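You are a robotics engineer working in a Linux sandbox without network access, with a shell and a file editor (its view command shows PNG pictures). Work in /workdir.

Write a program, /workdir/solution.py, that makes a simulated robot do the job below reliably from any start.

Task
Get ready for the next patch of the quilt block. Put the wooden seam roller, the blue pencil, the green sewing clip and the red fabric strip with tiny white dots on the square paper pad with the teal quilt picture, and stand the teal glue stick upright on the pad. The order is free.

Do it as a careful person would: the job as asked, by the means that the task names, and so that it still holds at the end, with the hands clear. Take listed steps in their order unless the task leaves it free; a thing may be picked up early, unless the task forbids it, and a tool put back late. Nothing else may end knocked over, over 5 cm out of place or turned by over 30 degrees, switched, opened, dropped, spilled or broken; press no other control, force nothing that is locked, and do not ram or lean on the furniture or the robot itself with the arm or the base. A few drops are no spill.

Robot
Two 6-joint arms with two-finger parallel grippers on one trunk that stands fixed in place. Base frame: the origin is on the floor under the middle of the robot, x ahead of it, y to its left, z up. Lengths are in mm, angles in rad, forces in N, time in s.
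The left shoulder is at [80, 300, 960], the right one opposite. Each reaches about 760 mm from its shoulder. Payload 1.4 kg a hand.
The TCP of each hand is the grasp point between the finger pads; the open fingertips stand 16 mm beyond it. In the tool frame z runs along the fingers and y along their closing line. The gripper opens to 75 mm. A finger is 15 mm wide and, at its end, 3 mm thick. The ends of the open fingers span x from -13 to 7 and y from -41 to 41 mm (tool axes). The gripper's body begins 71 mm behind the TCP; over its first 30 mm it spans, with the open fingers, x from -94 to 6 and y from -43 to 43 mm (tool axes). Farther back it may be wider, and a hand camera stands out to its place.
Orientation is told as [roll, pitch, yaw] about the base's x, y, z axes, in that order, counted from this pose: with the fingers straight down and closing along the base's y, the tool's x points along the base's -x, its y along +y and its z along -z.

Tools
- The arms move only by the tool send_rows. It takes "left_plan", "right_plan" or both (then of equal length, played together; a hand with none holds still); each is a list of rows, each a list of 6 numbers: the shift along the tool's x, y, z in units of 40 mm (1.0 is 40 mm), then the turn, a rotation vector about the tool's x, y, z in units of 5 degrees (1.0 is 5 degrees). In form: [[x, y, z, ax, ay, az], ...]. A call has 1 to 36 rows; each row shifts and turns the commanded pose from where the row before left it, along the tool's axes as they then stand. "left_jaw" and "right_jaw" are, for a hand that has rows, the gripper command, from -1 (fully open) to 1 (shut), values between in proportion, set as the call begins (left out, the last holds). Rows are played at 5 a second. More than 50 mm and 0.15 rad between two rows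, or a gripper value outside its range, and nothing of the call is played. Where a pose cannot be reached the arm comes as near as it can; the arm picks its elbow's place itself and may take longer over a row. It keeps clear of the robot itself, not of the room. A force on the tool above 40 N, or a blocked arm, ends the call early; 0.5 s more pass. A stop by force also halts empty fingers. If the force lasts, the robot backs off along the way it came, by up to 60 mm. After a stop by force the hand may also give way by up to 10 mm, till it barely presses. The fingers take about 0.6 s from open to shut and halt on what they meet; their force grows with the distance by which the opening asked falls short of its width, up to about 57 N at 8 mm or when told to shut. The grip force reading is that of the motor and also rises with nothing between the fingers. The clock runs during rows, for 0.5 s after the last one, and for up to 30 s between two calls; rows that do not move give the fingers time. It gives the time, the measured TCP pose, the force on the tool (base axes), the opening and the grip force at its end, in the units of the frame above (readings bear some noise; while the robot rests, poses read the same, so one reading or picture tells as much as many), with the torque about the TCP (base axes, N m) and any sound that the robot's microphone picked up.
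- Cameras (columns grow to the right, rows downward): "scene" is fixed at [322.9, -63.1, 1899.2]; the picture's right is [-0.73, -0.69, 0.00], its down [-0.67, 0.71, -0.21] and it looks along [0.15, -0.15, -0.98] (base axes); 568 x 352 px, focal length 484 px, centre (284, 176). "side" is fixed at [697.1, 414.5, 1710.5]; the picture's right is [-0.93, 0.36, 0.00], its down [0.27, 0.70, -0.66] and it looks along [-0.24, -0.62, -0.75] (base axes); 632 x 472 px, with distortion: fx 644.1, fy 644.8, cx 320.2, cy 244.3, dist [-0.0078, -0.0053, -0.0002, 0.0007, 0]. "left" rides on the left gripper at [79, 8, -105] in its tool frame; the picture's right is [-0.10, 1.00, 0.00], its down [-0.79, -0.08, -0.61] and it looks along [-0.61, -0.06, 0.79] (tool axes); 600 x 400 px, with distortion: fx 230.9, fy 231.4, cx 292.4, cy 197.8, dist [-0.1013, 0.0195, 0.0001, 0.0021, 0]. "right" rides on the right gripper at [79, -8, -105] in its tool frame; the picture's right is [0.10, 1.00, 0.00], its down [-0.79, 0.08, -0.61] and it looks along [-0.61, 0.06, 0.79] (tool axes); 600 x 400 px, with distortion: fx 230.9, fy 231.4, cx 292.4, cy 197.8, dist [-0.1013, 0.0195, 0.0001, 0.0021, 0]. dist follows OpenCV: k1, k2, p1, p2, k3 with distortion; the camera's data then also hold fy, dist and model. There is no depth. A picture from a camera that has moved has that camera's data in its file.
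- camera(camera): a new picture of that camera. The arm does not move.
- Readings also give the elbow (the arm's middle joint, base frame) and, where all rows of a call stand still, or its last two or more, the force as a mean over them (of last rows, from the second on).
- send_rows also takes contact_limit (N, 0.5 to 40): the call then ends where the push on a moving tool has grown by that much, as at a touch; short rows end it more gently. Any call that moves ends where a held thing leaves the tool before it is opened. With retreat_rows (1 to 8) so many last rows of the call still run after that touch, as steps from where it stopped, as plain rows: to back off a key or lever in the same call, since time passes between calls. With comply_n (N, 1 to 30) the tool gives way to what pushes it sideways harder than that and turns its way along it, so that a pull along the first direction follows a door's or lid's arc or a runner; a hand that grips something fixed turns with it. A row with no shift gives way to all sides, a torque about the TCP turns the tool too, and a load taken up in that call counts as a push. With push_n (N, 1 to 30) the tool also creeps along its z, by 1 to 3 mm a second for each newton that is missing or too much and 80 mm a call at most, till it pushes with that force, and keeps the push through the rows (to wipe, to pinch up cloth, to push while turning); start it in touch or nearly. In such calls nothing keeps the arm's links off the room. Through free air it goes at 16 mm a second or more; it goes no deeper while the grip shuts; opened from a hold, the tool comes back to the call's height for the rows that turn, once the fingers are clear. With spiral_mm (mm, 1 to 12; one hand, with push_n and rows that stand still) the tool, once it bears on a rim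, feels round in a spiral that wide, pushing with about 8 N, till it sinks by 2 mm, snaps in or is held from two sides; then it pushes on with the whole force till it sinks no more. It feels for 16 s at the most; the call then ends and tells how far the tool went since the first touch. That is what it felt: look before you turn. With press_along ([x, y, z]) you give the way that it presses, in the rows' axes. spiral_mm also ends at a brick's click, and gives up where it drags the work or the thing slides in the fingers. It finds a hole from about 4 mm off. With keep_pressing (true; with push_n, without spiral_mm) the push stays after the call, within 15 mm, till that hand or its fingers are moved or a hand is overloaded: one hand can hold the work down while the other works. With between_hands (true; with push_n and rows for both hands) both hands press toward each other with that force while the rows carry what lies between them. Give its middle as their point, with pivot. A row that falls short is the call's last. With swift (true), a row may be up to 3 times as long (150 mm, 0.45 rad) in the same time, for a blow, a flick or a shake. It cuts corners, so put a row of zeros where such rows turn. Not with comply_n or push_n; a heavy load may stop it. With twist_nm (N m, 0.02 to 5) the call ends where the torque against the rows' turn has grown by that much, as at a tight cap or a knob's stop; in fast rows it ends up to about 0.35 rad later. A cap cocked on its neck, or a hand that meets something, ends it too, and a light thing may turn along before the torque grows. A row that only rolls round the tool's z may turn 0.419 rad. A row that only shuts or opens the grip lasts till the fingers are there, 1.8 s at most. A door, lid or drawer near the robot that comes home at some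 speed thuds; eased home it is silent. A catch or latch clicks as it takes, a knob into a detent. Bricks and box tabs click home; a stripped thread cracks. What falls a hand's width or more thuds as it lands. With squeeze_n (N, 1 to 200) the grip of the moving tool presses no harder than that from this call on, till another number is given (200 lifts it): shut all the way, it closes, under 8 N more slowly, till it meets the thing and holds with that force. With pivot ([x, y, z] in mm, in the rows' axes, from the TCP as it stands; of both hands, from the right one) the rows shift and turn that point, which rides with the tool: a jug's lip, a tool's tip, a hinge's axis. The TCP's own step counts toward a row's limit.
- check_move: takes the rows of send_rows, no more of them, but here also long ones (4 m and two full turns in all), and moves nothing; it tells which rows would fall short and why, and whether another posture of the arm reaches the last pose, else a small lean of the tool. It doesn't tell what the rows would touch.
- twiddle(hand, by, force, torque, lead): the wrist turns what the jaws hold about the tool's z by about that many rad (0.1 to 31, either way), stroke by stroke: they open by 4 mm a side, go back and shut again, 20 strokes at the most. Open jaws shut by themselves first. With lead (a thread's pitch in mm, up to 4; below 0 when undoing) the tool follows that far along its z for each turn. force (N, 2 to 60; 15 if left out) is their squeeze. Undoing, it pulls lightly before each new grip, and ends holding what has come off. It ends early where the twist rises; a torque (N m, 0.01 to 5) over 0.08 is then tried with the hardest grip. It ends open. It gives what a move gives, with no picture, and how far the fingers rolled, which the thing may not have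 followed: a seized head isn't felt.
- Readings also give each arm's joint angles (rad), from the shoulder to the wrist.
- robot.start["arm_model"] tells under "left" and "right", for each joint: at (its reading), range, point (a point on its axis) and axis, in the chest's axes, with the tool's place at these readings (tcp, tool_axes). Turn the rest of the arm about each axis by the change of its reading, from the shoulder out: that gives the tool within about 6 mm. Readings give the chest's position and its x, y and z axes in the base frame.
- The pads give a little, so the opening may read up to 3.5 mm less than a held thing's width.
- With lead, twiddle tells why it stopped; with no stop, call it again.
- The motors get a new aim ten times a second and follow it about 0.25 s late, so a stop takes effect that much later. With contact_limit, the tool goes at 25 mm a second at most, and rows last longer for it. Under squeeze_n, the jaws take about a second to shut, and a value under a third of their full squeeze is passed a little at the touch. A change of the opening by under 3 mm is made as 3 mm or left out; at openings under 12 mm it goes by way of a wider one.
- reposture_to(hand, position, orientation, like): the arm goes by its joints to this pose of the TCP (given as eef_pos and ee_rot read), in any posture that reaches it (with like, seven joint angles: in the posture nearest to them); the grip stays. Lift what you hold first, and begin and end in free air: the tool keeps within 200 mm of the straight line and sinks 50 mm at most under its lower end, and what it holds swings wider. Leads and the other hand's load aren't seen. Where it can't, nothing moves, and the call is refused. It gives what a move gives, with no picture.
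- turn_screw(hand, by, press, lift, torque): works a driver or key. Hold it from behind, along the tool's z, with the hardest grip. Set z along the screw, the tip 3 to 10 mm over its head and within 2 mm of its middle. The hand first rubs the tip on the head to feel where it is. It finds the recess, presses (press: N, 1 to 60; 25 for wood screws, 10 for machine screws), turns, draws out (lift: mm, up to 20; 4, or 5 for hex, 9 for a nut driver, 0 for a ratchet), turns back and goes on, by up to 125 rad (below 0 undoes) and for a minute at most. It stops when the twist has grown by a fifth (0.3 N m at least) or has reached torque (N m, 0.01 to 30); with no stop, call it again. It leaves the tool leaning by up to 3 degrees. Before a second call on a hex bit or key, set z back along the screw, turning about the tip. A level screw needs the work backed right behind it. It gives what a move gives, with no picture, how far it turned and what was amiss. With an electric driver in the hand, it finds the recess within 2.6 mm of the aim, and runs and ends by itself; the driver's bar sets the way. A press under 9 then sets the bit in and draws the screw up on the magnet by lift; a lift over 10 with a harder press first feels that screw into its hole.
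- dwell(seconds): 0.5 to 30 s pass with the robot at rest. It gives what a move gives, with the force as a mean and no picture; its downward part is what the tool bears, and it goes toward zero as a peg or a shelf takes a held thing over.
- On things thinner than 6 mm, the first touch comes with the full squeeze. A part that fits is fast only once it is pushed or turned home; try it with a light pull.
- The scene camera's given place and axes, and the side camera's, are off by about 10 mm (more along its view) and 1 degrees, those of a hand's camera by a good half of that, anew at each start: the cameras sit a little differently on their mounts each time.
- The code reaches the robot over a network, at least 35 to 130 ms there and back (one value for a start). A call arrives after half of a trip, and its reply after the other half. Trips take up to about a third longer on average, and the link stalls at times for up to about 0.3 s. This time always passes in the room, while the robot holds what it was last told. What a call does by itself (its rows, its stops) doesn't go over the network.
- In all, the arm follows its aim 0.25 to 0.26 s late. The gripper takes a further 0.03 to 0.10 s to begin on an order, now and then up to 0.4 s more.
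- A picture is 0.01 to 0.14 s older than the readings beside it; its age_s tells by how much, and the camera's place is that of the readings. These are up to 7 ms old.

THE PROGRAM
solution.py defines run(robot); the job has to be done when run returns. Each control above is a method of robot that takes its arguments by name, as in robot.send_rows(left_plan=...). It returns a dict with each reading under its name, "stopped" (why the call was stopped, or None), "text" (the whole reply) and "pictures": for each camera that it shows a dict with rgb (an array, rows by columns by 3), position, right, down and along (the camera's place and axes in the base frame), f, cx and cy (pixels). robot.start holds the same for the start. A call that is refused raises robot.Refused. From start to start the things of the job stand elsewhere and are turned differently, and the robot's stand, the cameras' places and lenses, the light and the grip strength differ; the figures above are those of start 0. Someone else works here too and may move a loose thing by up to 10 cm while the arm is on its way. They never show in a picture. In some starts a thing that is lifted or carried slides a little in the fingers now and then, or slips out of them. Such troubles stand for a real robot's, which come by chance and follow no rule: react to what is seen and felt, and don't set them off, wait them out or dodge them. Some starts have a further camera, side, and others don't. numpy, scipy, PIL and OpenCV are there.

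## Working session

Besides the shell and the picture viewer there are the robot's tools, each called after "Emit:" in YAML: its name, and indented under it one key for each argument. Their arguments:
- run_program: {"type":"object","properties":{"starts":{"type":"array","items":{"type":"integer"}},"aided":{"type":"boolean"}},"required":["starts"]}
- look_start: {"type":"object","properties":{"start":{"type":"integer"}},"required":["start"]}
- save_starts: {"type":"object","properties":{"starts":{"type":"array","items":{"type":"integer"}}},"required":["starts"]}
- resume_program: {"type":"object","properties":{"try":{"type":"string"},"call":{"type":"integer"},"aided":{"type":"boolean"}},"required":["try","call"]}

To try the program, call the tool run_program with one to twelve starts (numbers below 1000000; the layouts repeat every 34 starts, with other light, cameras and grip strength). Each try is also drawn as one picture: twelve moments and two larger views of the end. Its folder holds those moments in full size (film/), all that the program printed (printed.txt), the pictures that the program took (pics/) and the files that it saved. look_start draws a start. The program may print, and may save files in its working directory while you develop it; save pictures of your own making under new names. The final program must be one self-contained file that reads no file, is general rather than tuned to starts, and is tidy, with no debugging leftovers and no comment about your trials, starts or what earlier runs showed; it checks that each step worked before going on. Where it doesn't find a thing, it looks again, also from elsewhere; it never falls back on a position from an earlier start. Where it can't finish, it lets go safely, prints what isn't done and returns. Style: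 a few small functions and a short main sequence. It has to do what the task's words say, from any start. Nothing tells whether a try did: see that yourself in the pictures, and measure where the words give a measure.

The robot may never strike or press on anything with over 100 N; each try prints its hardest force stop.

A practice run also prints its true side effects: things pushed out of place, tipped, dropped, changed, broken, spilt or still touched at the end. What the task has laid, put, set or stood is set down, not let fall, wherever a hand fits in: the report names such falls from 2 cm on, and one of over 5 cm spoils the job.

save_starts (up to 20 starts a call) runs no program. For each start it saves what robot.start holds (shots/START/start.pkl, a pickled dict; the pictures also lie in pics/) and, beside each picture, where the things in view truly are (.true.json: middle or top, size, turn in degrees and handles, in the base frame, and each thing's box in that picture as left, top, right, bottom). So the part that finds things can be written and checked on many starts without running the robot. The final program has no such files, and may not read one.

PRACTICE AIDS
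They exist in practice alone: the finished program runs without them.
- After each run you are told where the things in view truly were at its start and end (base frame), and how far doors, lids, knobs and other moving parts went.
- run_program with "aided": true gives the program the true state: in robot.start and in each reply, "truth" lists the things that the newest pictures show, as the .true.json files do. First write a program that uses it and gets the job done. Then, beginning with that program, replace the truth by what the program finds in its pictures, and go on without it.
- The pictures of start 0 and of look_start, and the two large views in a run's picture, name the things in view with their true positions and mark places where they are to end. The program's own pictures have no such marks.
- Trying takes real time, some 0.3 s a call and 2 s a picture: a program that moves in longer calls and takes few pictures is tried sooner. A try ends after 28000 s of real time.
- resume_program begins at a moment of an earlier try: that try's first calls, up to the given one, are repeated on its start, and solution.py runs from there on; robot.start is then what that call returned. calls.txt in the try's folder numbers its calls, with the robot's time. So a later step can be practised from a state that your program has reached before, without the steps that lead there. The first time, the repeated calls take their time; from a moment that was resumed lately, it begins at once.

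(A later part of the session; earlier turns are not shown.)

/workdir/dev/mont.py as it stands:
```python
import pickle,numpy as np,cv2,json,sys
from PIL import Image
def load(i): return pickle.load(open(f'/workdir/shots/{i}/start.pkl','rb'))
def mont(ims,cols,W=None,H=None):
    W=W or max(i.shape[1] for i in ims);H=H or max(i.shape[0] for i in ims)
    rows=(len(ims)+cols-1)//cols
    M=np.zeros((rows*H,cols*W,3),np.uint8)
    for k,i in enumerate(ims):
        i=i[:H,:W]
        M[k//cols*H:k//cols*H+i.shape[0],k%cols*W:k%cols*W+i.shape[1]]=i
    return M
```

View /workdir/dev/m0.png

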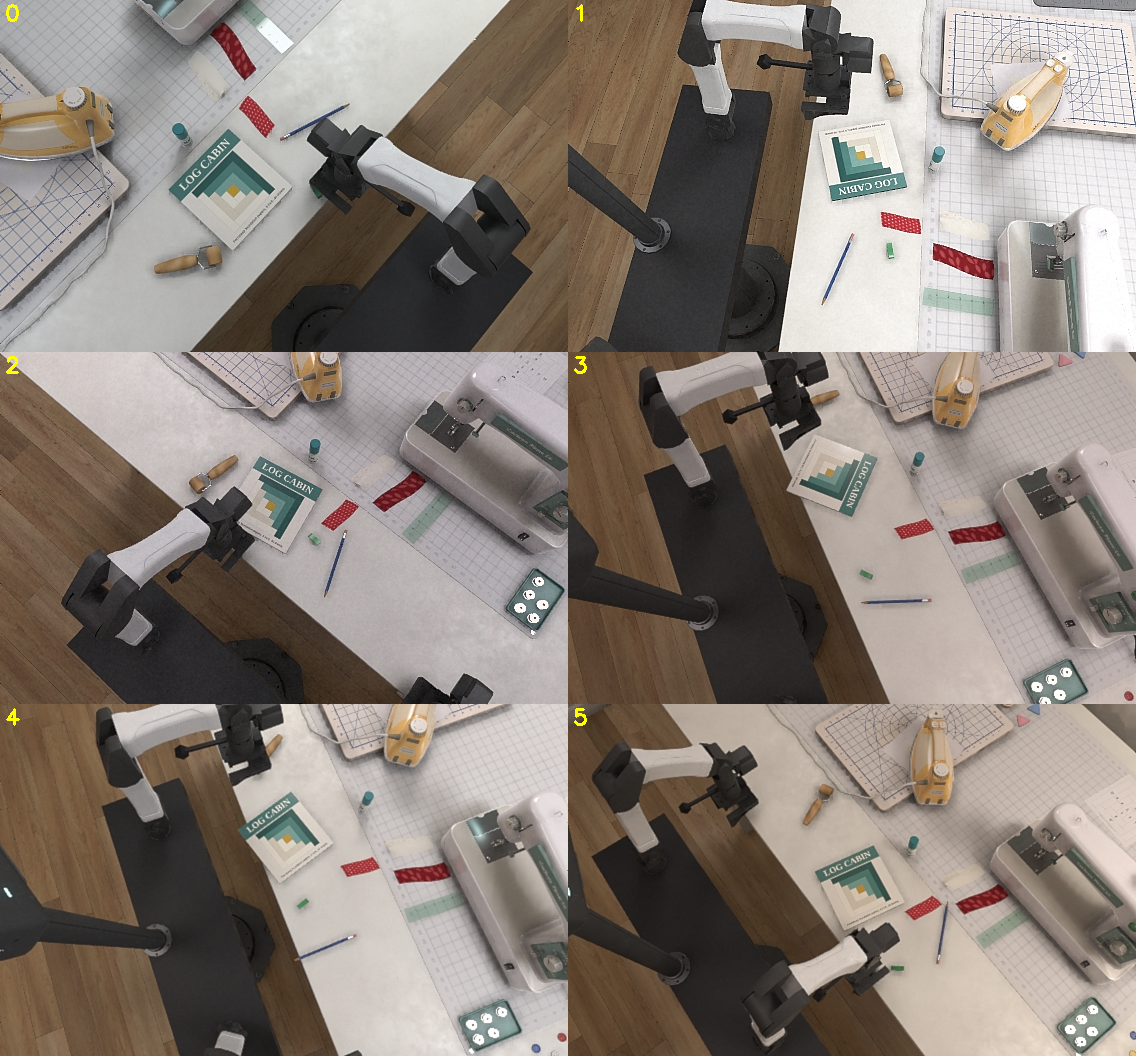

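View /workdir/dev/m6.png

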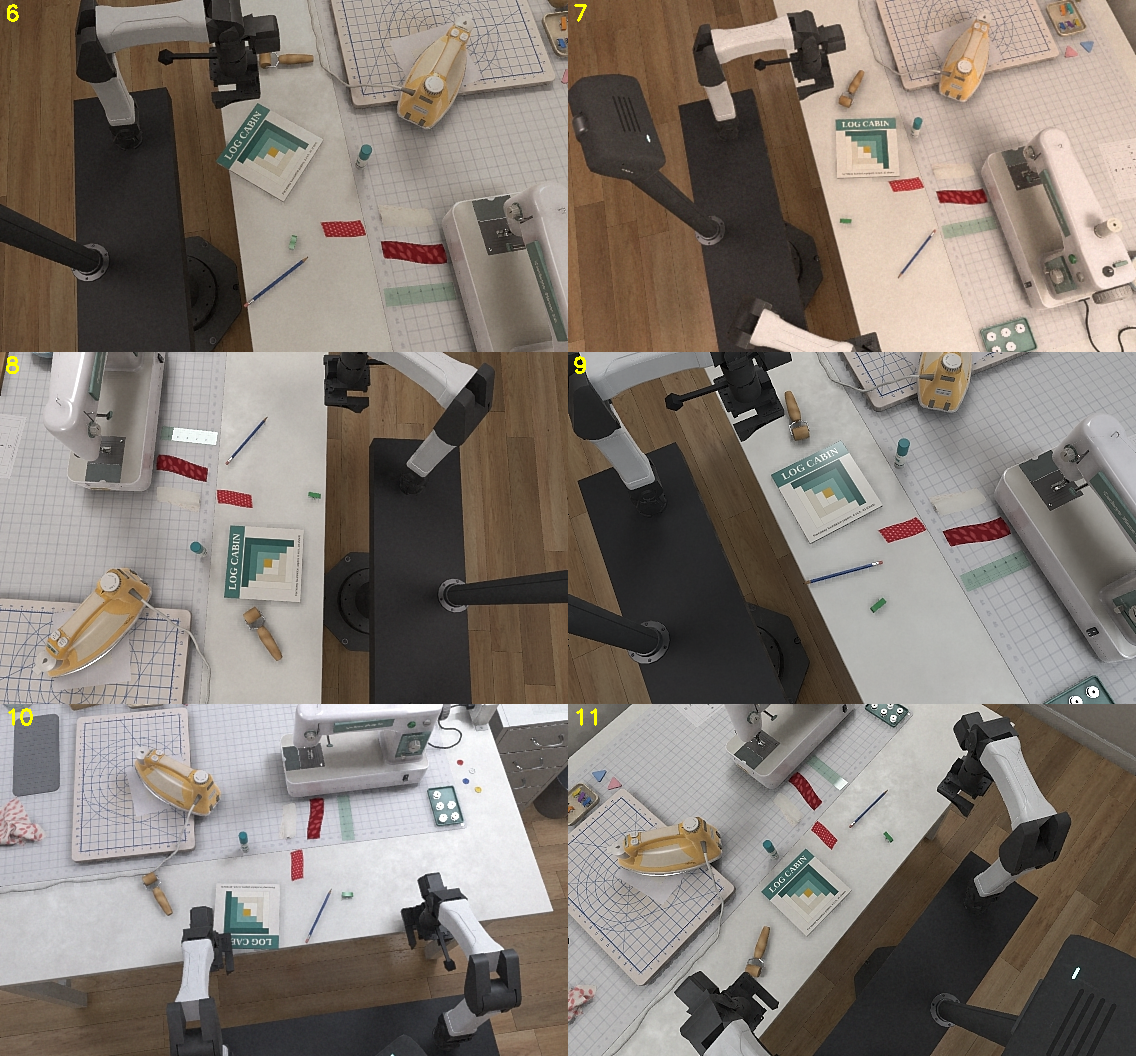

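View /workdir/dev/m12.png

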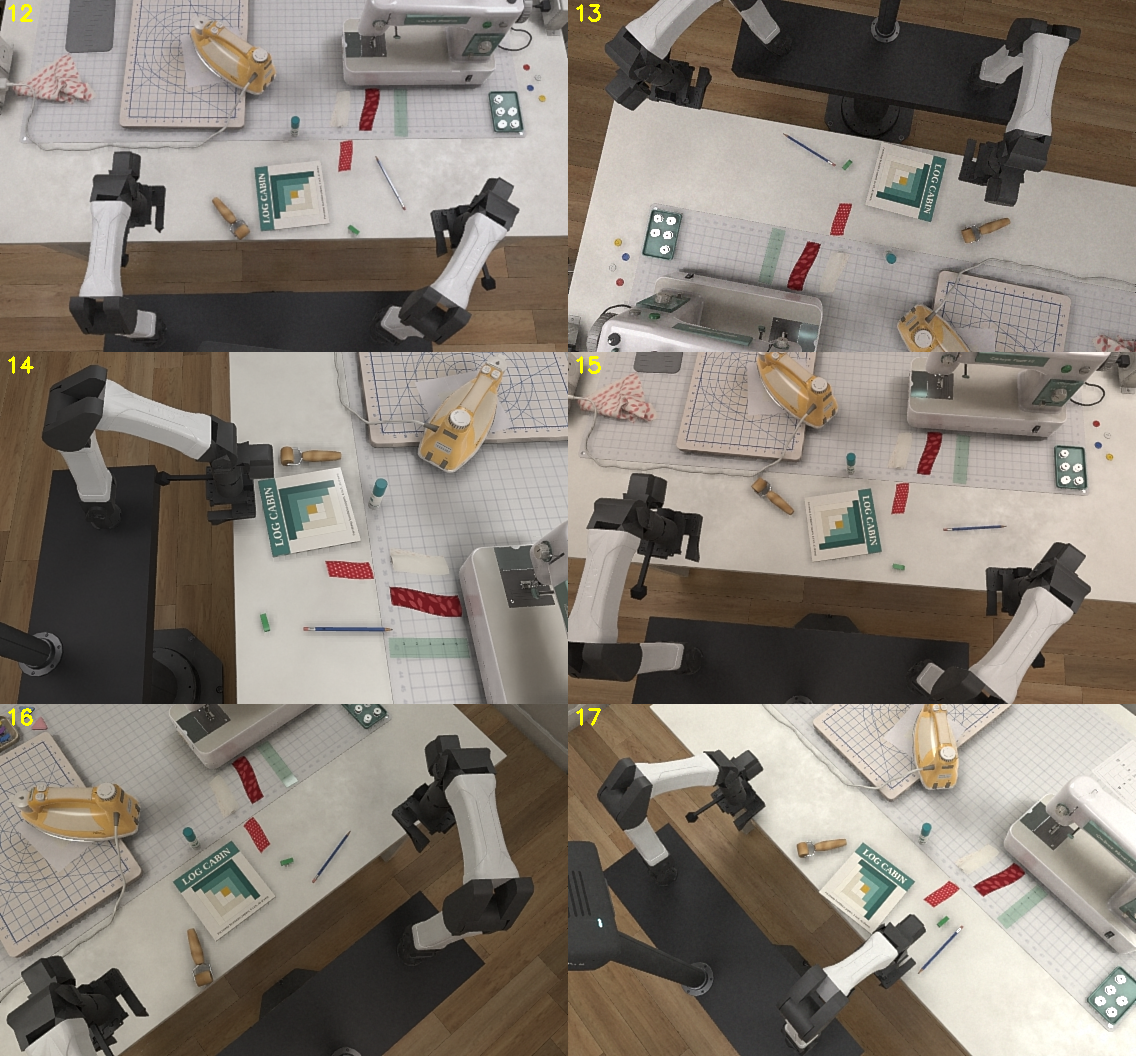

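```bash
cd /workdir/dev; python -c "
from mont import *
ims=[load(i)['pictures']['side']['rgb'] for i in (1,2,3,4)]
Image.fromarray(mont(ims,2)).save('s0.png')
ims=[load(i)['pictures'][c]['rgb'] for i in (1,3,9) for c in ('left','right')]
Image.fromarray(mont(ims,2)).save('h0.png')
for i in range(20):
    s=load(i);p=s['pictures']['side'];q=s['pictures']['left'];r=s['pictures']['right']
    print(i,p['position'],p['along'],p['f'],p['rgb'].shape,q['f'],q['cx'],q['dist'],r['f'],r['cx'], s['left_ee_rot'],s['right_ee_rot'])
"; cat ../shots/1/pics/000_side.true.json | python -m json.tool --compact | head -c 5000
```

```text
0 [ 697.1  414.5 1710.5] [-0.2353 -0.6168 -0.7511] 644.1 (472, 632, 3) 230.9 292.4 [-1.013e-01  1.950e-02  1.000e-04  2.100e-03  0.000e+00] 230.9 292.4 [0.005, -0.002, -0.009] [-0.004, -0.01, 0.01]
1 [1214.9  -83.9 1629.4] [-0.7902  0.1138 -0.6023] 537.8 (472, 632, 3) 230.9 292.4 [-1.013e-01  1.950e-02  1.000e-04  2.100e-03  0.000e+00] 230.9 292.4 [0.0, -0.002, -0.007] [0.002, -0.007, -0.005]
2 [ 956.6 -559.8 1473.8] [-0.502   0.7344 -0.4568] 644.1 (472, 632, 3) 230.9 292.4 [-1.013e-01  1.950e-02  1.000e-04  2.100e-03  0.000e+00] 230.9 292.4 [-0.005, -0.002, -0.011] [-0.005, -0.007, 0.0]
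3 [ 775.1 -518.3 1721.1] [-0.4047  0.5429 -0.7358] 644.1 (472, 632, 3) 230.9 292.4 [-1.013e-01  1.950e-02  1.000e-04  2.100e-03  0.000e+00] 230.9 292.4 [-0.009, -0.003, 0.0] [-0.009, -0.019, -0.005]
4 [ 665.4 -661.4 1626.2] [-0.309   0.6964 -0.6478] 630.7 (472, 632, 3) 230.9 292.4 [-1.013e-01  1.950e-02  1.000e-04  2.100e-03  0.000e+00] 230.9 292.4 [0.007, -0.003, -0.002] [-0.018, -0.011, -0.002]
5 [ 615.7  642.1 1531. ] [-0.1352 -0.8076 -0.574 ] 611.1 (472, 632, 3) 230.9 292.4 [-1.013e-01  1.950e-02  1.000e-04  2.100e-03  0.000e+00] 230.9 292.4 [0.005, -0.002, -0.001] [0.007, -0.007, 0.003]
6 [ 941.6  323.5 1739.1] [-0.6169 -0.1902 -0.7637] 600.6 (472, 632, 3) 230.9 292.4 [-1.013e-01  1.950e-02  1.000e-04  2.100e-03  0.000e+00] 230.9 292.4 [-0.007, -0.005, 0.0] [0.002, -0.005, -0.005]
7 [ 926.2  515.3 1498.1] [-0.6042 -0.5574 -0.5694] 644.1 (472, 632, 3) 230.9 292.4 [-1.013e-01  1.950e-02  1.000e-04  2.100e-03  0.000e+00] 230.9 292.4 [0.007, -0.002, -0.009] [-0.01, 0.0, -0.005]
8 [ 558.2 -712.2 1649.4] [-0.1581  0.5961 -0.7872] 522.1 (472, 632, 3) 230.9 292.4 [-1.013e-01  1.950e-02  1.000e-04  2.100e-03  0.000e+00] 230.9 292.4 [-0.002, -0.004, -0.002] [0.002, -0.005, -0.005]
9 [ 843.6  472.1 1682.3] [-0.5002 -0.4632 -0.7316] 591.0 (472, 632, 3) 230.9 292.4 [-1.013e-01  1.950e-02  1.000e-04  2.100e-03  0.000e+00] 230.9 292.4 [0.009, 0.0, -0.009] [-0.009, -0.003, -0.002]
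10 [1105.1 -191.8 1580.6] [-0.7192  0.3078 -0.6229] 644.1 (472, 632, 3) 230.9 292.4 [-1.013e-01  1.950e-02  1.000e-04  2.100e-03  0.000e+00] 230.9 292.4 [-0.005, -0.004, -0.007] [0.007, -0.011, 0.0]
11 [ 482.1  579.4 1593.6] [-0.0427 -0.7198 -0.6929] 511.1 (472, 632, 3) 230.9 292.4 [-1.013e-01  1.950e-02  1.000e-04  2.100e-03  0.000e+00] 230.9 292.4 [-0.007, -0.002, -0.009] [-0.009, 0.002, -0.005]
12 [ 224.2  388.7 1740.6] [ 0.1564 -0.562  -0.8122] 538.5 (472, 632, 3) 230.9 292.4 [-1.013e-01  1.950e-02  1.000e-04  2.100e-03  0.000e+00] 230.9 292.4 [0.009, 0.0, -0.005] [-0.009, -0.001, 0.0]
13 [ 875.8 -830.2 1889.6] [-0.3811  0.6359 -0.6711] 644.1 (472, 632, 3) 230.9 292.4 [-1.013e-01  1.950e-02  1.000e-04  2.100e-03  0.000e+00] 230.9 292.4 [0.007, 0.0, -0.01] [-0.007, -0.018, -0.003]
14 [1188.   106.5 1496.5] [-0.8279 -0.0091 -0.5608] 644.1 (472, 632, 3) 230.9 292.4 [-1.013e-01  1.950e-02  1.000e-04  2.100e-03  0.000e+00] 230.9 292.4 [-0.007, -0.007, -0.007] [0.007, 0.01, 0.007]
15 [ 665.3  456.8 1673.8] [-0.2488 -0.6363 -0.7302] 545.8 (472, 632, 3) 230.9 292.4 [-1.013e-01  1.950e-02  1.000e-04  2.100e-03  0.000e+00] 230.9 292.4 [0.005, 0.002, -0.007] [0.002, -0.007, -0.009]
16 [1017.8  320.1 1491.3] [-0.7514 -0.3814 -0.5385] 644.1 (472, 632, 3) 230.9 292.4 [-1.013e-01  1.950e-02  1.000e-04  2.100e-03  0.000e+00] 230.9 292.4 [-0.006, -0.054, 0.0] [-0.011, -0.002, -0.004]
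17 [ 831.4 -655.2 1527.2] [-0.408   0.6315 -0.6594] 586.5 (472, 632, 3) 230.9 292.4 [-1.013e-01  1.950e-02  1.000e-04  2.100e-03  0.000e+00] 230.9 292.4 [0.005, -0.002, -0.009] [0.005, -0.007, 0.002]
18 [1039.6 -325.5 1701.4] [-0.6388  0.1708 -0.7502] 610.8 (472, 632, 3) 230.9 292.4 [-1.013e-01  1.950e-02  1.000e-04  2.100e-03  0.000e+00] 230.9 292.4 [0.005, 0.005, -0.01] [-0.005, -0.001, 0.009]
19 [ 908.1 -333.6 1781.5] [-0.5413  0.3941 -0.7428] 644.1 (472, 632, 3) 230.9 292.4 [-1.013e-01  1.950e-02  1.000e-04  2.100e-03  0.000e+00] 230.9 292.4 [-0.007, -0.002, 0.0] [0.003, -0.007, -0.004]
{"time_s":0.0,"things":[{"name":"dotted fabric strip","centre":[539.0,74.0,902.0],"corners":[[582.0,89.0,900.0],[490.0,98.0,900.0],[496.0,62.0,900.0],[588.0,52.0,900.0]],"top_z":905.0,"own_corners":[[490.0,98.0,900.0],[496.0,62.0,900.0],[588.0,52.0,900.0],[582.0,89.0,900.0]],"lies_open":1.0,"box":[335,314,356,340]},{"name":"foundation paper pad","centre":[434.0,230.0,903.0],"size":[184.0,190.0,7.0],"yaw":-163.0,"tilt":0,"foot_top_z":[900.0,907.0],"box":[349,249,479,333]},{"name":"seam roller","centre":[483.0,490.0,911.0],"size":[124.0,48.0,23.0],"yaw":-71.0,"tilt":3,"foot_top_z":[896.0,926.0],"box":[523,278,569,305]},{"name":"pencil","centre":[406.0,-46.0,904.0],"size":[172.0,8.0,8.0],"yaw":-107.0,"tilt":0,"foot_top_z":[900.0,908.0],"box":[232,285,318,298]},{"name":"sewing clip","centre":[519.0,3.0,904.0],"size":[34.0,12.0,8.0],"yaw":-75.0,"tilt":0,"foot_top_z":[900.0,908.0],"box":[296,327,315,335]},{"name":"glue stick","centre":[610.0,220.0,942.0],"size":[25.0,25.0,80.0],"yaw":-90.0,"tilt":0,"foot_top_z":[902.0,982.0],"box":[427,331,446,360]},{"name":"seam roller wheel","centre":[503.0,432.0,915.0],"moves":"turns","axis":[0.95,0.32,0.0],"pivot":[503.0,432.0,915.0],"now":9.5,"shut_open":[0.0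,360.0],"box":[511,287,535,308]},{"name":"glue stick cap","centre":[610.0,220.0,982.0],"size":[25.0,24.0,35.0],"yaw":-90.0,"tilt":0,"foot_top_z":[965.0,999.0],"box":[432,311,450,335]},{"name":"green clip jaw","centre":[519.0,2.0,908.0],"moves":"turns","axis":[-0.97,-0.25,0.0],"pivot":[518.0,5.0,908.0],"now":-0.0,"shut_open":[0.0,36.0],"box":[297,320,316,334]},{"name":"wound bobbin","centre":[628.0,-423.0,912.0],"size":[20.0,20.0,12.0],"yaw":-90.0,"tilt":0,"foot_top_z":[906.0,918.0]},{"name":"spare bobbin","centre":[628.0,-387.0,912.0],"size":[20.0,20.0,12.0],"yaw":-90.0,"tilt":0,"foot_top_z":[906.0,918.0]}]}
```

View /workdir/dev/s0.png

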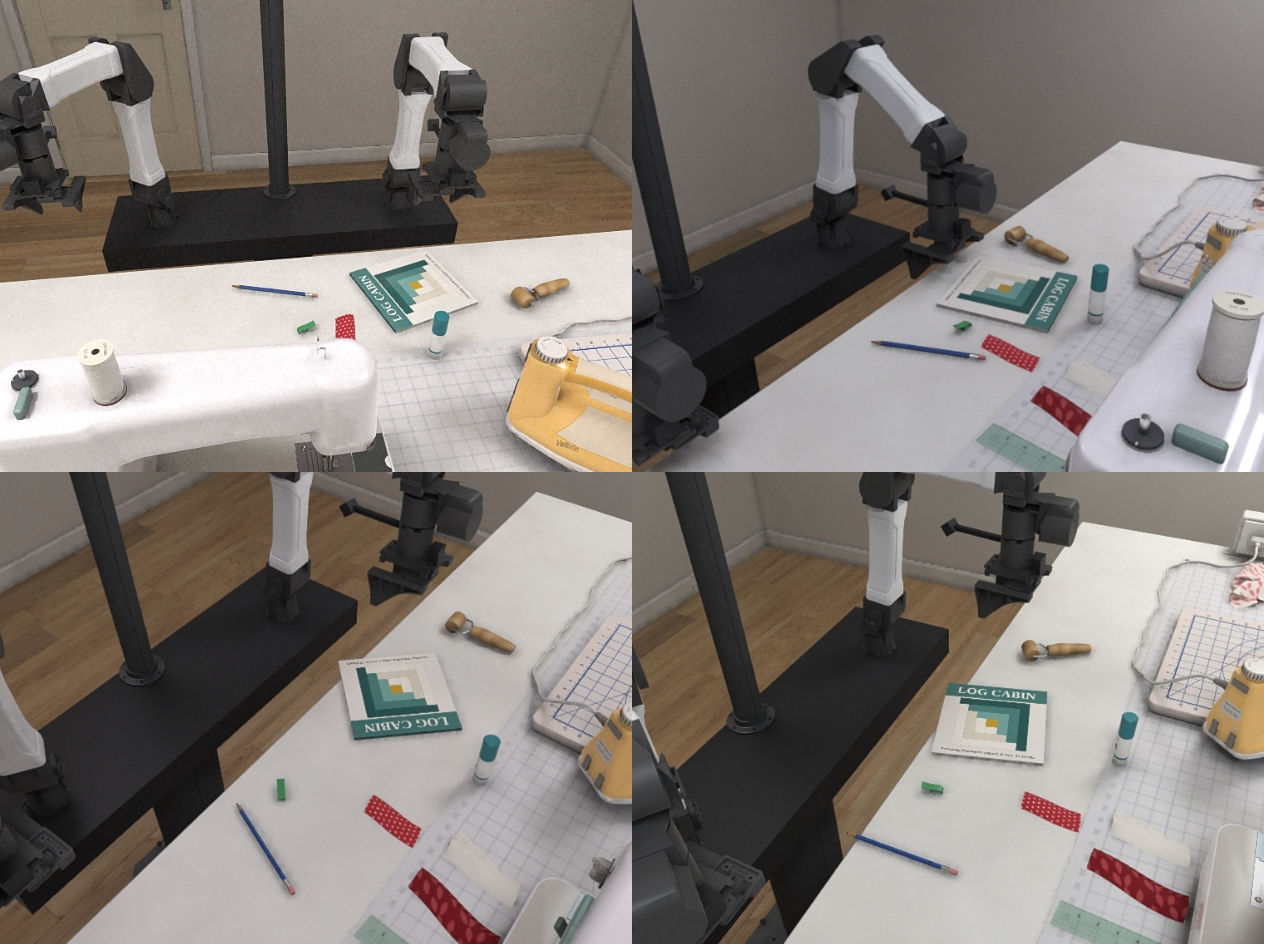

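View /workdir/dev/h0.png

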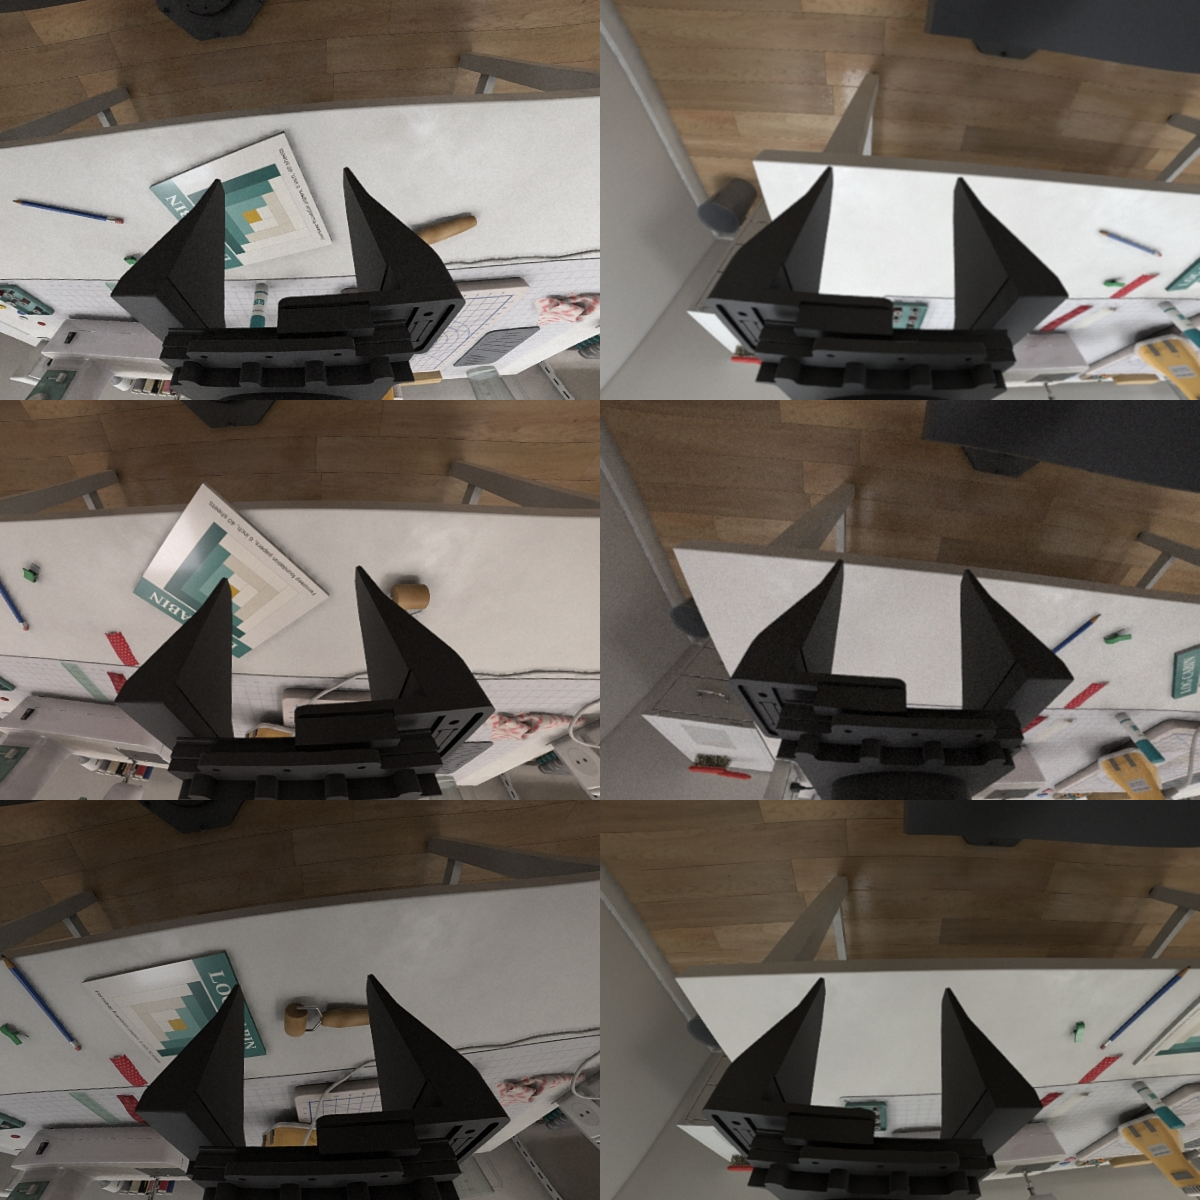

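```bash
cd /workdir/dev; python -c "
from mont import *
from scipy.spatial.transform import Rotation as Ro
np.set_printoptions(precision=3,suppress=True,linewidth=200)
def R_of(r): return Ro.from_euler('xyz',r).as_matrix()@np.diag([-1,1,-1.])
for i in range(20):
    s=load(i)
    o=[]
    for h in ('left','right'):
        R=R_of(s[h+'_ee_rot']);p=np.array(s[h+'_eef_pos']);c=s['pictures'][h]
        o.append((R.T@(c['position']-p)).round(1));o.append(R.T@c['along']);o.append(R.T@c['right'])
    print(i,*o)
print(load(1)['arm_model'])
s=load(2);im=s['pictures']['side']['rgb'][90:300,230:420]
s=load(4);im2=s['pictures']['side']['rgb'][0:210,290:480]
s=load(1);im3=s['pictures']['side']['rgb'][20:230,350:540]
Image.fromarray(cv2.resize(np.hstack([im,im2,im3]),None,fx=2.5,fy=2.5,interpolation=cv2.INTER_CUBIC)).save('z.png')
"
```

```text
0 [  79.1    6.5 -106.1] [-0.609 -0.06   0.791] [-0.098  0.995 -0.   ] [  79.5   -7.6 -104.7] [-0.61  0.06  0.79] [0.098 0.995 0.   ]
1 [  80.4    7.5 -106.1] [-0.61  -0.059  0.79 ] [-0.096  0.995  0.   ] [  79.2   -7.1 -104.8] [-0.61   0.059  0.79 ] [0.097 0.995 0.001]
2 [  79.6    8.4 -105.6] [-0.609 -0.059  0.791] [-0.097  0.995 -0.   ] [  79.    -7.3 -104.8] [-0.608  0.059  0.791] [0.097 0.995 0.001]
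3 [  77.9    8.2 -106.2] [-0.61 -0.06  0.79] [-0.097  0.995  0.   ] [  79.2   -8.2 -104.6] [-0.609  0.06   0.791] [ 0.098  0.995 -0.   ]
4 [  79.2    8.9 -106. ] [-0.609 -0.059  0.791] [-0.097  0.995 -0.   ] [  78.6   -7.7 -104.6] [-0.608  0.06   0.792] [ 0.098  0.995 -0.   ]
5 [  78.3    9.1 -105.9] [-0.609 -0.061  0.791] [-0.099  0.995  0.   ] [  78.5   -7.9 -104.9] [-0.609  0.059  0.791] [0.097 0.995 0.001]
6 [  79.4    6.9 -106. ] [-0.609 -0.059  0.791] [-0.097  0.995 -0.001] [  79.6   -7.6 -104.9] [-0.61   0.059  0.79 ] [0.098 0.995 0.001]
7 [  78.1    8.9 -106.4] [-0.609 -0.061  0.791] [-0.097  0.995  0.002] [  78.8   -7.9 -104.7] [-0.609  0.058  0.791] [0.097 0.995 0.002]
8 [  79.9    8.9 -106. ] [-0.609 -0.06   0.791] [-0.096  0.995  0.001] [  78.7   -7.2 -104.7] [-0.61  0.06  0.79] [0.099 0.995 0.001]
9 [  80.5    7.  -106.3] [-0.608 -0.06   0.791] [-0.098  0.995 -0.001] [  79.8   -7.1 -104.9] [-0.609  0.059  0.791] [ 0.097  0.995 -0.   ]
10 [  79.1    8.6 -106.1] [-0.61 -0.06  0.79] [-0.098  0.995  0.001] [  78.6   -7.8 -104.7] [-0.609  0.06   0.791] [ 0.097  0.995 -0.001]
11 [  79.5    8.8 -106. ] [-0.61 -0.06  0.79] [-0.097  0.995  0.001] [  75.8   -7.3 -101.1] [-0.611  0.059  0.79 ] [0.098 0.995 0.001]
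12 [  78.8    7.1 -105.8] [-0.608 -0.061  0.791] [-0.097  0.995  0.002] [  79.6   -7.9 -104.8] [-0.609  0.059  0.791] [0.097 0.995 0.   ]
13 [  79.2    9.2 -106.3] [-0.608 -0.06   0.792] [-0.097  0.995  0.001] [  78.5   -7.7 -104.9] [-0.609  0.059  0.791] [0.098 0.995 0.001]
14 [  80.1    6.8 -106.4] [-0.609 -0.059  0.791] [-0.096  0.995 -0.   ] [  79.6   -7.6 -105.1] [-0.609  0.06   0.791] [0.098 0.995 0.   ]
15 [  78.     7.2 -106.3] [-0.61  -0.059  0.79 ] [-0.096  0.995  0.   ] [  79.4   -8.4 -104.6] [-0.609  0.061  0.791] [0.1   0.995 0.   ]
16 [  80.     7.8 -106. ] [-0.611 -0.058  0.79 ] [-0.097  0.995 -0.002] [  79.5   -7.6 -104.8] [-0.611  0.06   0.789] [ 0.098  0.995 -0.   ]
17 [  80.2    6.8 -106.1] [-0.609 -0.058  0.791] [-0.096  0.995 -0.001] [  79.4   -7.6 -105. ] [-0.609  0.06   0.791] [ 0.098  0.995 -0.   ]
18 [  79.6    8.5 -106. ] [-0.608 -0.06   0.791] [-0.097  0.995  0.001] [  78.8   -7.5 -104.7] [-0.61   0.058  0.79 ] [0.097 0.995 0.001]
19 [  79.2    6.2 -106.4] [-0.608 -0.059  0.792] [-0.097  0.995 -0.001] [  79.8   -7.9 -104.7] [-0.609  0.06   0.791] [ 0.097  0.995 -0.001]
{'left': {'at': [0.00035, 0.08343, 0.0, 1.52629, 1.53013, 1.57167, -0.00593], 'range': [[-2.58309, 3.01942], [-1.53589, 2.05949], [0.0, 0.0], [0.03491, 3.05433], [-1.53589, 1.53589], [0.03491, 3.10669], [-2.05949, 2.05949]], 'point': [[60.0, 300.0, -40.9], [80.0, 300.0, 0.0], [80.0, 300.0, 0.0], [102.0, 300.0, 263.1], [349.1, 299.9, 313.5], [388.8, 299.9, 239.6], [349.3, 299.9, 204.2]], 'axis': [[0.0, 0.0, -1.0], [0.0003, 1.0, 0.0], [0.0, 0.0, 0.0], [0.0003, 1.0, 0.0], [0.0003, 1.0, 0.0], [1.0, -0.0003, 0.0018], [-0.0018, -0.0008, 1.0]], 'slides': [False, False, False, False, False, False, False], 'tcp': [305.6, 300.3, 73.1], 'tool_axes': [[-1.0, 0.0063, -0.0018], [0.0063, 1.0, 0.0008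], [0.0018, 0.0008, -1.0]]}, 'right': {'at': [-0.63251, 0.02374, 0.0, 1.58406, 1.52908, 1.56451, -0.6271], 'range': [[-2.58309, 3.01942], [-1.53589, 2.05949], [0.0, 0.0], [0.03491, 3.05433], [-1.53589, 1.53589], [0.03491, 3.10669], [-2.05949, 2.05949]], 'point': [[60.0, -300.0, -40.9], [76.1, -311.8, 0.0], [76.1, -311.8, 0.0], [81.2, -315.5, 263.9], [280.5, -461.6, 314.8], [312.6, -485.2, 241.0], [281.0, -461.7, 205.5]], 'axis': [[0.0, 0.0, 1.0], [0.5912, 0.8065, 0.0], [0.0, 0.0, 0.0], [0.5912, 0.8065, 0.0], [0.5912, 0.8065, 0.0], [-0.8065, 0.5912, -0.0046], [0.0074, 0.0023, -1.0]], 'slides': [False, False, False, False, False, False, False], 'tcp': [238.0, -461.2, 74.2], 'tool_axes': [[-1.0, 0.0055, -0.0074], [0.0055, 1.0, 0.0024], [0.0074, 0.0023, -1.0]]}}
```

View /workdir/dev/z.png

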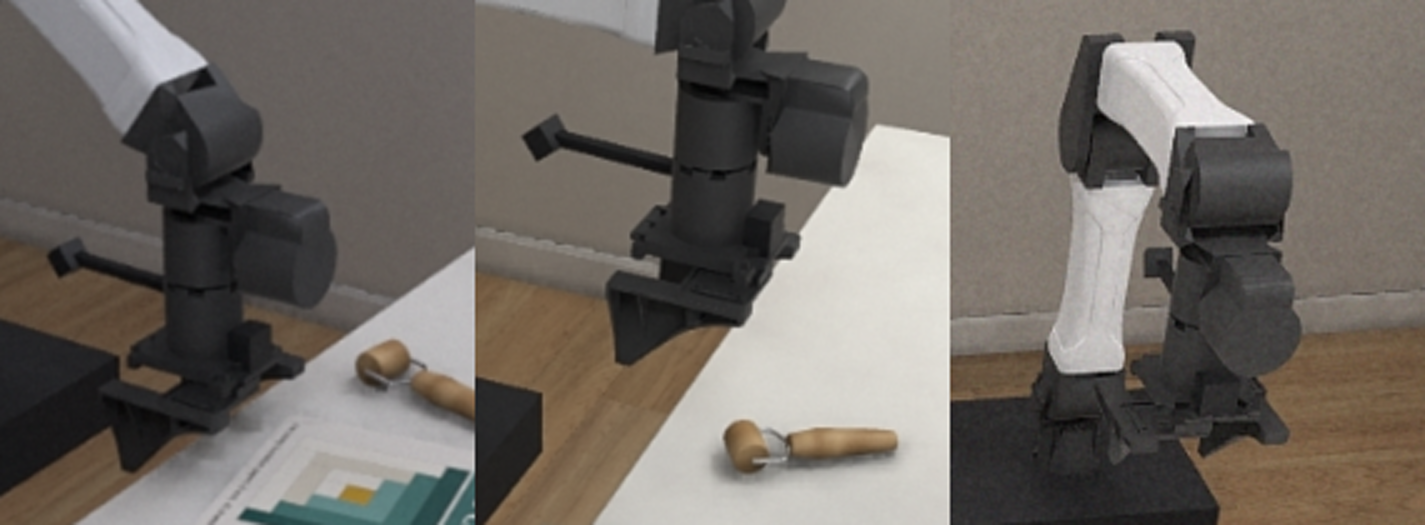

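```bash
cd /workdir/dev; cat > base0.py <<'E'
import numpy as np, cv2, pickle, time
from scipy.spatial.transform import Rotation as Ro
np.set_printoptions(precision=2,suppress=True,linewidth=200)
DOWN=np.diag([-1.,1,-1])
def R_of(r): return Ro.from_euler('xyz',r).as_matrix()@DOWN
def rpy_of(R): return Ro.from_matrix(R@DOWN).as_euler('xyz')
def ori(head,tilt=0,roll=0):
    return Ro.from_euler('ZYX',[head,-tilt,roll],degrees=True).as_matrix()@DOWN
LOG=[]
class Arm:
    def __init__(s,robot,h):
        s.r=robot;s.h=h;s.upd(robot.start);s.cp=s.p.copy();s.cR=s.R.copy()
    def upd(s,o):
        s.o=o;s.p=np.array(o[s.h+'_eef_pos']);s.R=R_of(o[s.h+'_ee_rot']);s.q=np.array(o[s.h+'_joint angles']);s.f=np.array(o[s.h+'_force']);s.w=o[s.h+'_grip_width']
    def rows(s,p,R,step=30,astep=0.12,p0=None,R0=None):
        p0=s.cp if p0 is None else p0;R0=s.cR if R0 is None else R0
        rv=Ro.from_matrix(R0.T@R).as_rotvec()
        n=int(max(1,np.ceil(np.linalg.norm(p-p0)/step),np.ceil(np.linalg.norm(rv)/astep)))
        out=[]
        for i in range(n):
            Ri=R0@Ro.from_rotvec(rv*i/n).as_matrix()
            out.append(list(map(float,np.r_[Ri.T@(p-p0)/n/40,np.degrees(rv/n)/5])))
        return out
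    def send(s,rows,jaw=None,tag='',**k):
        a={s.h+'_plan':rows}
        if jaw is not None:a[s.h+'_jaw']=jaw
        o=s.r.send_rows(**a,**k);s.upd(o)
        LOG.append((tag,s.h,s.cp.copy(),s.cR.copy(),dict(o)))
        e=np.degrees(Ro.from_matrix(s.R@s.cR.T).as_rotvec())
        print(tag,s.h,'t',o['time_s'],'cmd',s.cp,'err',s.p-s.cp,e,'F',s.f,'w',s.w,o[s.h+'_finger_force'],'stop',o['stopped'],list(o.get('pictures',{})))
        return o
    def go(s,p,R=None,step=30,hold=0,**k):
        p=np.array(p,float);R=s.cR if R is None else R
        rows=s.rows(p,R,step)+[[0]*6]*hold;s.cp=p;s.cR=R
        return s.send(rows,**k)
    def cam(s,tag=''):
        o=s.r.camera(camera=s.h);LOG.append((tag,s.h,s.cp.copy(),s.cR.copy(),dict(o)));return o
def save(): pickle.dump(LOG,open('log.pkl','wb'))
E
cat > e1.py <<'E'
def run(robot):
    LOG.append(('start','',0,0,dict(robot.start)))
    T={t['name']:t for t in robot.start['truth']} if isinstance(robot.start['truth'],list) else robot.start['truth']
    print(T.keys() if isinstance(T,dict) else T)
    a=Arm(robot,'left');b=Arm(robot,'right')
    o=a.go(a.cp+[0,0,0],tag='zero');print(o['text']);print(o.keys())
    o=a.go(a.cp+[0,0,0],tag='zero')
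    o=a.go([400,230,1020],ori(0,10),tag='m1');print(o['text'])
    for i in range(3): a.go(a.cp,tag='zero')
    o=a.cam();print(o['text'],o.keys())
    for i in range(6): a.go(a.cp+[0,0,-2],tag='dz')
    for i in range(6): a.go(a.cp+[0,0,2],tag='dz')
    for i in range(6): a.go(a.cp+[0,2,0],tag='dy')
    for i in range(6): a.go(a.cp+[2,0,0],tag='dx')
    save()
E
cat base0.py e1.py > ../solution.py
```

```text
(no output)
```

Emit:
run_program:
  starts: [1]
  aided: true

```text
start 1: the program ran to its end; ended at 25 s after 31 calls; force stops 0; side effects: none; picture: runs/002_start1/film.png
truly, at the start (base frame, mm): dotted fabric strip middle [539.0, 74.0, 902.0], its own corners [[490.0, 98.0, 900.0], [496.0, 62.0, 900.0], [588.0, 52.0, 900.0], [582.0, 89.0, 900.0]], 100% lying open; foundation paper pad middle [434.0, 230.0, 903.0], turned -163.0 degrees; seam roller middle [483.0, 490.0, 911.0], turned -71.0 degrees; pencil middle [406.0, -46.0, 904.0], turned -107.0 degrees; sewing clip middle [519.0, 3.0, 904.0], turned -75.0 degrees; glue stick middle [610.0, 220.0, 942.0], turned -90.0 degrees; seam roller wheel middle [503.0, 432.0, 915.0], turned to 9.5 degrees (shut 0.0, open 360.0); glue stick cap middle [610.0, 220.0, 982.0], turned -90.0 degrees; green clip jaw middle [519.0, 2.0, 908.0], turned to -0.0 degrees (shut 0.0, open 36.0); wound bobbin middle [628.0, -423.0, 912.0], turned -90.0 degrees; spare bobbin middle [628.0, -387.0, 912.0], turned -90.0 degrees
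truly, at the end (base frame, mm): dotted fabric strip middle [539.0, 74.0, 902.0], its own corners [[490.0, 98.0, 900.0], [496.0, 62.0, 900.0], [588.0, 52.0, 900.0], [582.0, 89.0, 900.0]], 100% lying open; foundation paper pad middle [434.0, 230.0, 903.0], turned -163.0 degrees; seam roller middle [483.0, 490.0, 911.0], turned -71.0 degrees; pencil middle [406.0, -46.0, 904.0], turned -107.0 degrees; sewing clip middle [519.0, 3.0, 904.0], turned -75.0 degrees; glue stick middle [610.0, 220.0, 942.0], turned -90.0 degrees; glue stick cap middle [610.0, 220.0, 982.0], turned -90.0 degrees; seam roller wheel middle [503.0, 432.0, 915.0], turned to 9.5 degrees (shut 0.0, open 360.0); green clip jaw middle [519.0, 2.0, 908.0], turned to -0.0 degrees (shut 0.0, open 36.0); pale dotted fabric strip middle [683.0, 83.0, 903.0], its own corners [[630.0, 117.0, 903.0], [628.0, 80.0, 903.0], [737.0, 52.0, 903.0], [738.0, 89.0, 903.0]], 100% lying open; pale flowered fabric strip middle [685.0, 79.0, 904.0], its own corners [[628.0, 106.0, 904.0], [631.0, 69.0, 903.0], [742.0, 55.0, 903.0], [739.0, 92.0, 903.0]], 100% lying open; plain fabric strip middle [686.0, 75.0, 905.0], its own corners [[628.0, 99.0, 907.0], [632.0, 64.0, 903.0], [744.0, 52.0, 903.0], [740.0, 89.0, 904.0]], 100% lying open; iron heat dial middle [764.0, 313.0, 1073.0], turned to 0.0 degrees (shut 0.0, open 210.0); dark striped fabric strip middle [683.0, -1.0, 903.0], its own corners [[616.0, 33.0, 903.0], [615.0, -4.0, 903.0], [750.0, -32.0, 904.0], [751.0, 5.0, 904.0]], 100% lying open; dark leafy fabric strip middle [684.0, -6.0, 905.0], its own corners [[618.0, 29.0, 904.0], [616.0, -7.0, 903.0], [750.0, -38.0, 903.0], [752.0, -2.0, 905.0]], 100% lying open; wound bobbin middle [628.0, -423.0, 912.0],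 turned -90.0 degrees
truly, parts that move: seam roller wheel turns from 0 (shut) to 360 (open) degrees: 9.5 at the start, 9.5 to 9.5 on the way, 9.5 at the end; green clip jaw turns from 0 (shut) to 36 (open) degrees: -0 at the start, -0 to -0 on the way, -0 at the end; iron heat dial turns from 0 (shut) to 210 (open) degrees: 0 at the start, 0 to 0 on the way, 0 at the end
06  0.09 -0.18] F [2.7 0.  2.3] w 75.0 0.1 stop None []
dz left t 9.7 cmd [ 400.  230. 1010.] err [0.1 0.7 0.5] [-0.06  0.2  -0.18] F [5.7 0.6 3.1] w 75.0 0.1 stop None []
dz left t 10.5 cmd [ 400.  230. 1008.] err [0.2 0.9 1.6] [-0.06  0.2  -0.18] F [1.3 0.2 1.8] w 75.0 0.1 stop None []
dz left t 11.3 cmd [ 400.  230. 1010.] err [ 0.1  0.9 -0.3] [-0.06  0.2  -0.18] F [-1.2  1.  -0.9] w 75.0 0.1 stop None []
dz left t 12.1 cmd [ 400.  230. 1012.] err [-0.8  0.9 -1.9] [ 0.    0.43 -0.17] F [-3.1  1.7 -2.4] w 75.0 0.0 stop None []
dz left t 12.9 cmd [ 400.  230. 1014.] err [-0.3  0.7 -1.1] [-0.11  0.2  -0.25] F [-4.1  0.9 -2.8] w 75.0 0.0 stop None []
dz left t 13.7 cmd [ 400.  230. 1016.] err [-0.5  0.8 -1.7] [ 0.    0.32 -0.17] F [-6.8  2.9 -5. ] w 75.0 0.0 stop None []
dz left t 14.6 cmd [ 400.  230. 1018.] err [-0.1  0.6 -0.2] [-0.11 -0.03 -0.19] F [-0.5  0.6 -0.9] w 75.0 0.1 stop None []
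dz left t 15.4 cmd [ 400.  230. 1020.] err [-0.6  0.7 -0.4] [-0.11  0.09 -0.19] F [-7.3  2.1 -4.2] w 75.0 0.0 stop None []
dy left t 16.2 cmd [ 400.  232. 1020.] err [-0.8 -0.5  0. ] [-0.11  0.09 -0.13] F [-3.   0.9 -1.6] w 75.0 0.0 stop None []
dy left t 17.0 cmd [ 400.  234. 1020.] err [-0.6 -1.7  0. ] [-0.11  0.03 -0.02] F [-2.5  0.1 -1.5] w 75.0 0.1 stop None []
dy left t 17.8 cmd [ 400.  236. 1020.] err [-0.2 -2.3  0. ] [-0.11  0.03 -0.02] F [-2.5 -0.3 -1. ] w 75.0 0.0 stop None []
dy left t 18.6 cmd [ 400.  238. 1020.] err [ 0.3 -1.9 -0.2] [-0.    0.03  0.11] F [-2.3  0.2 -1.1] w 75.0 0.1 stop None []
dy left t 19.5 cmd [ 400.  240. 1020.] err [ 0.5 -2.2  0. ] [-0.    0.03  0.23] F [ 0.4 -0.5  0.1] w 75.0 0.1 stop None []
dy left t 20.3 cmd [ 400.  242. 1020.] err [ 0.8 -1.8 -0.3] [-0.    0.09  0.23] F [-1.7  0.  -1. ] w 75.0 0.1 stop None []
dx left t 21.1 cmd [ 402.  242. 1020.] err [-1.1 -0.4 -0.2] [0.11 0.09 0.25] F [-3.3  0.8 -2.9] w 75.0 0.1 stop None []
dx left t 21.9 cmd [ 404.  242. 1020.] err [-1.9 -0.7  0.3] [ 0.   -0.08  0.23] F [-5.   0.2 -2.5] w 75.0 0.2 stop None []
dx left t 22.7 cmd [ 406.  242. 1020.] err [-0.1 -0.8  1.2] [ 0.   -0.31  0.17] F [-8.5  0.2 -5.4] w 75.0 0.0 stop None []
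dx left t 23.7 cmd [ 408.  242. 1020.] err [ 0.1 -0.5  1.2] [ 0.   -0.31  0.17] F [-4.5  0.6 -3. ] w 75.0 0.0 stop None []
dx left t 24.5 cmd [ 410.  242. 1020.] err [-1.  -0.9  1.1] [ 0.   -0.31  0.17] F [-5.1  0.2 -2.2] w 75.0 0.1 stop None []
dx left t 25.3 cmd [ 412.  242. 1020.] err [-1.3 -0.9  1.1] [ 0.   -0.31  0.17] F [-5.8  0.4 -3.5] w 75.0 0.1 stop None []
```

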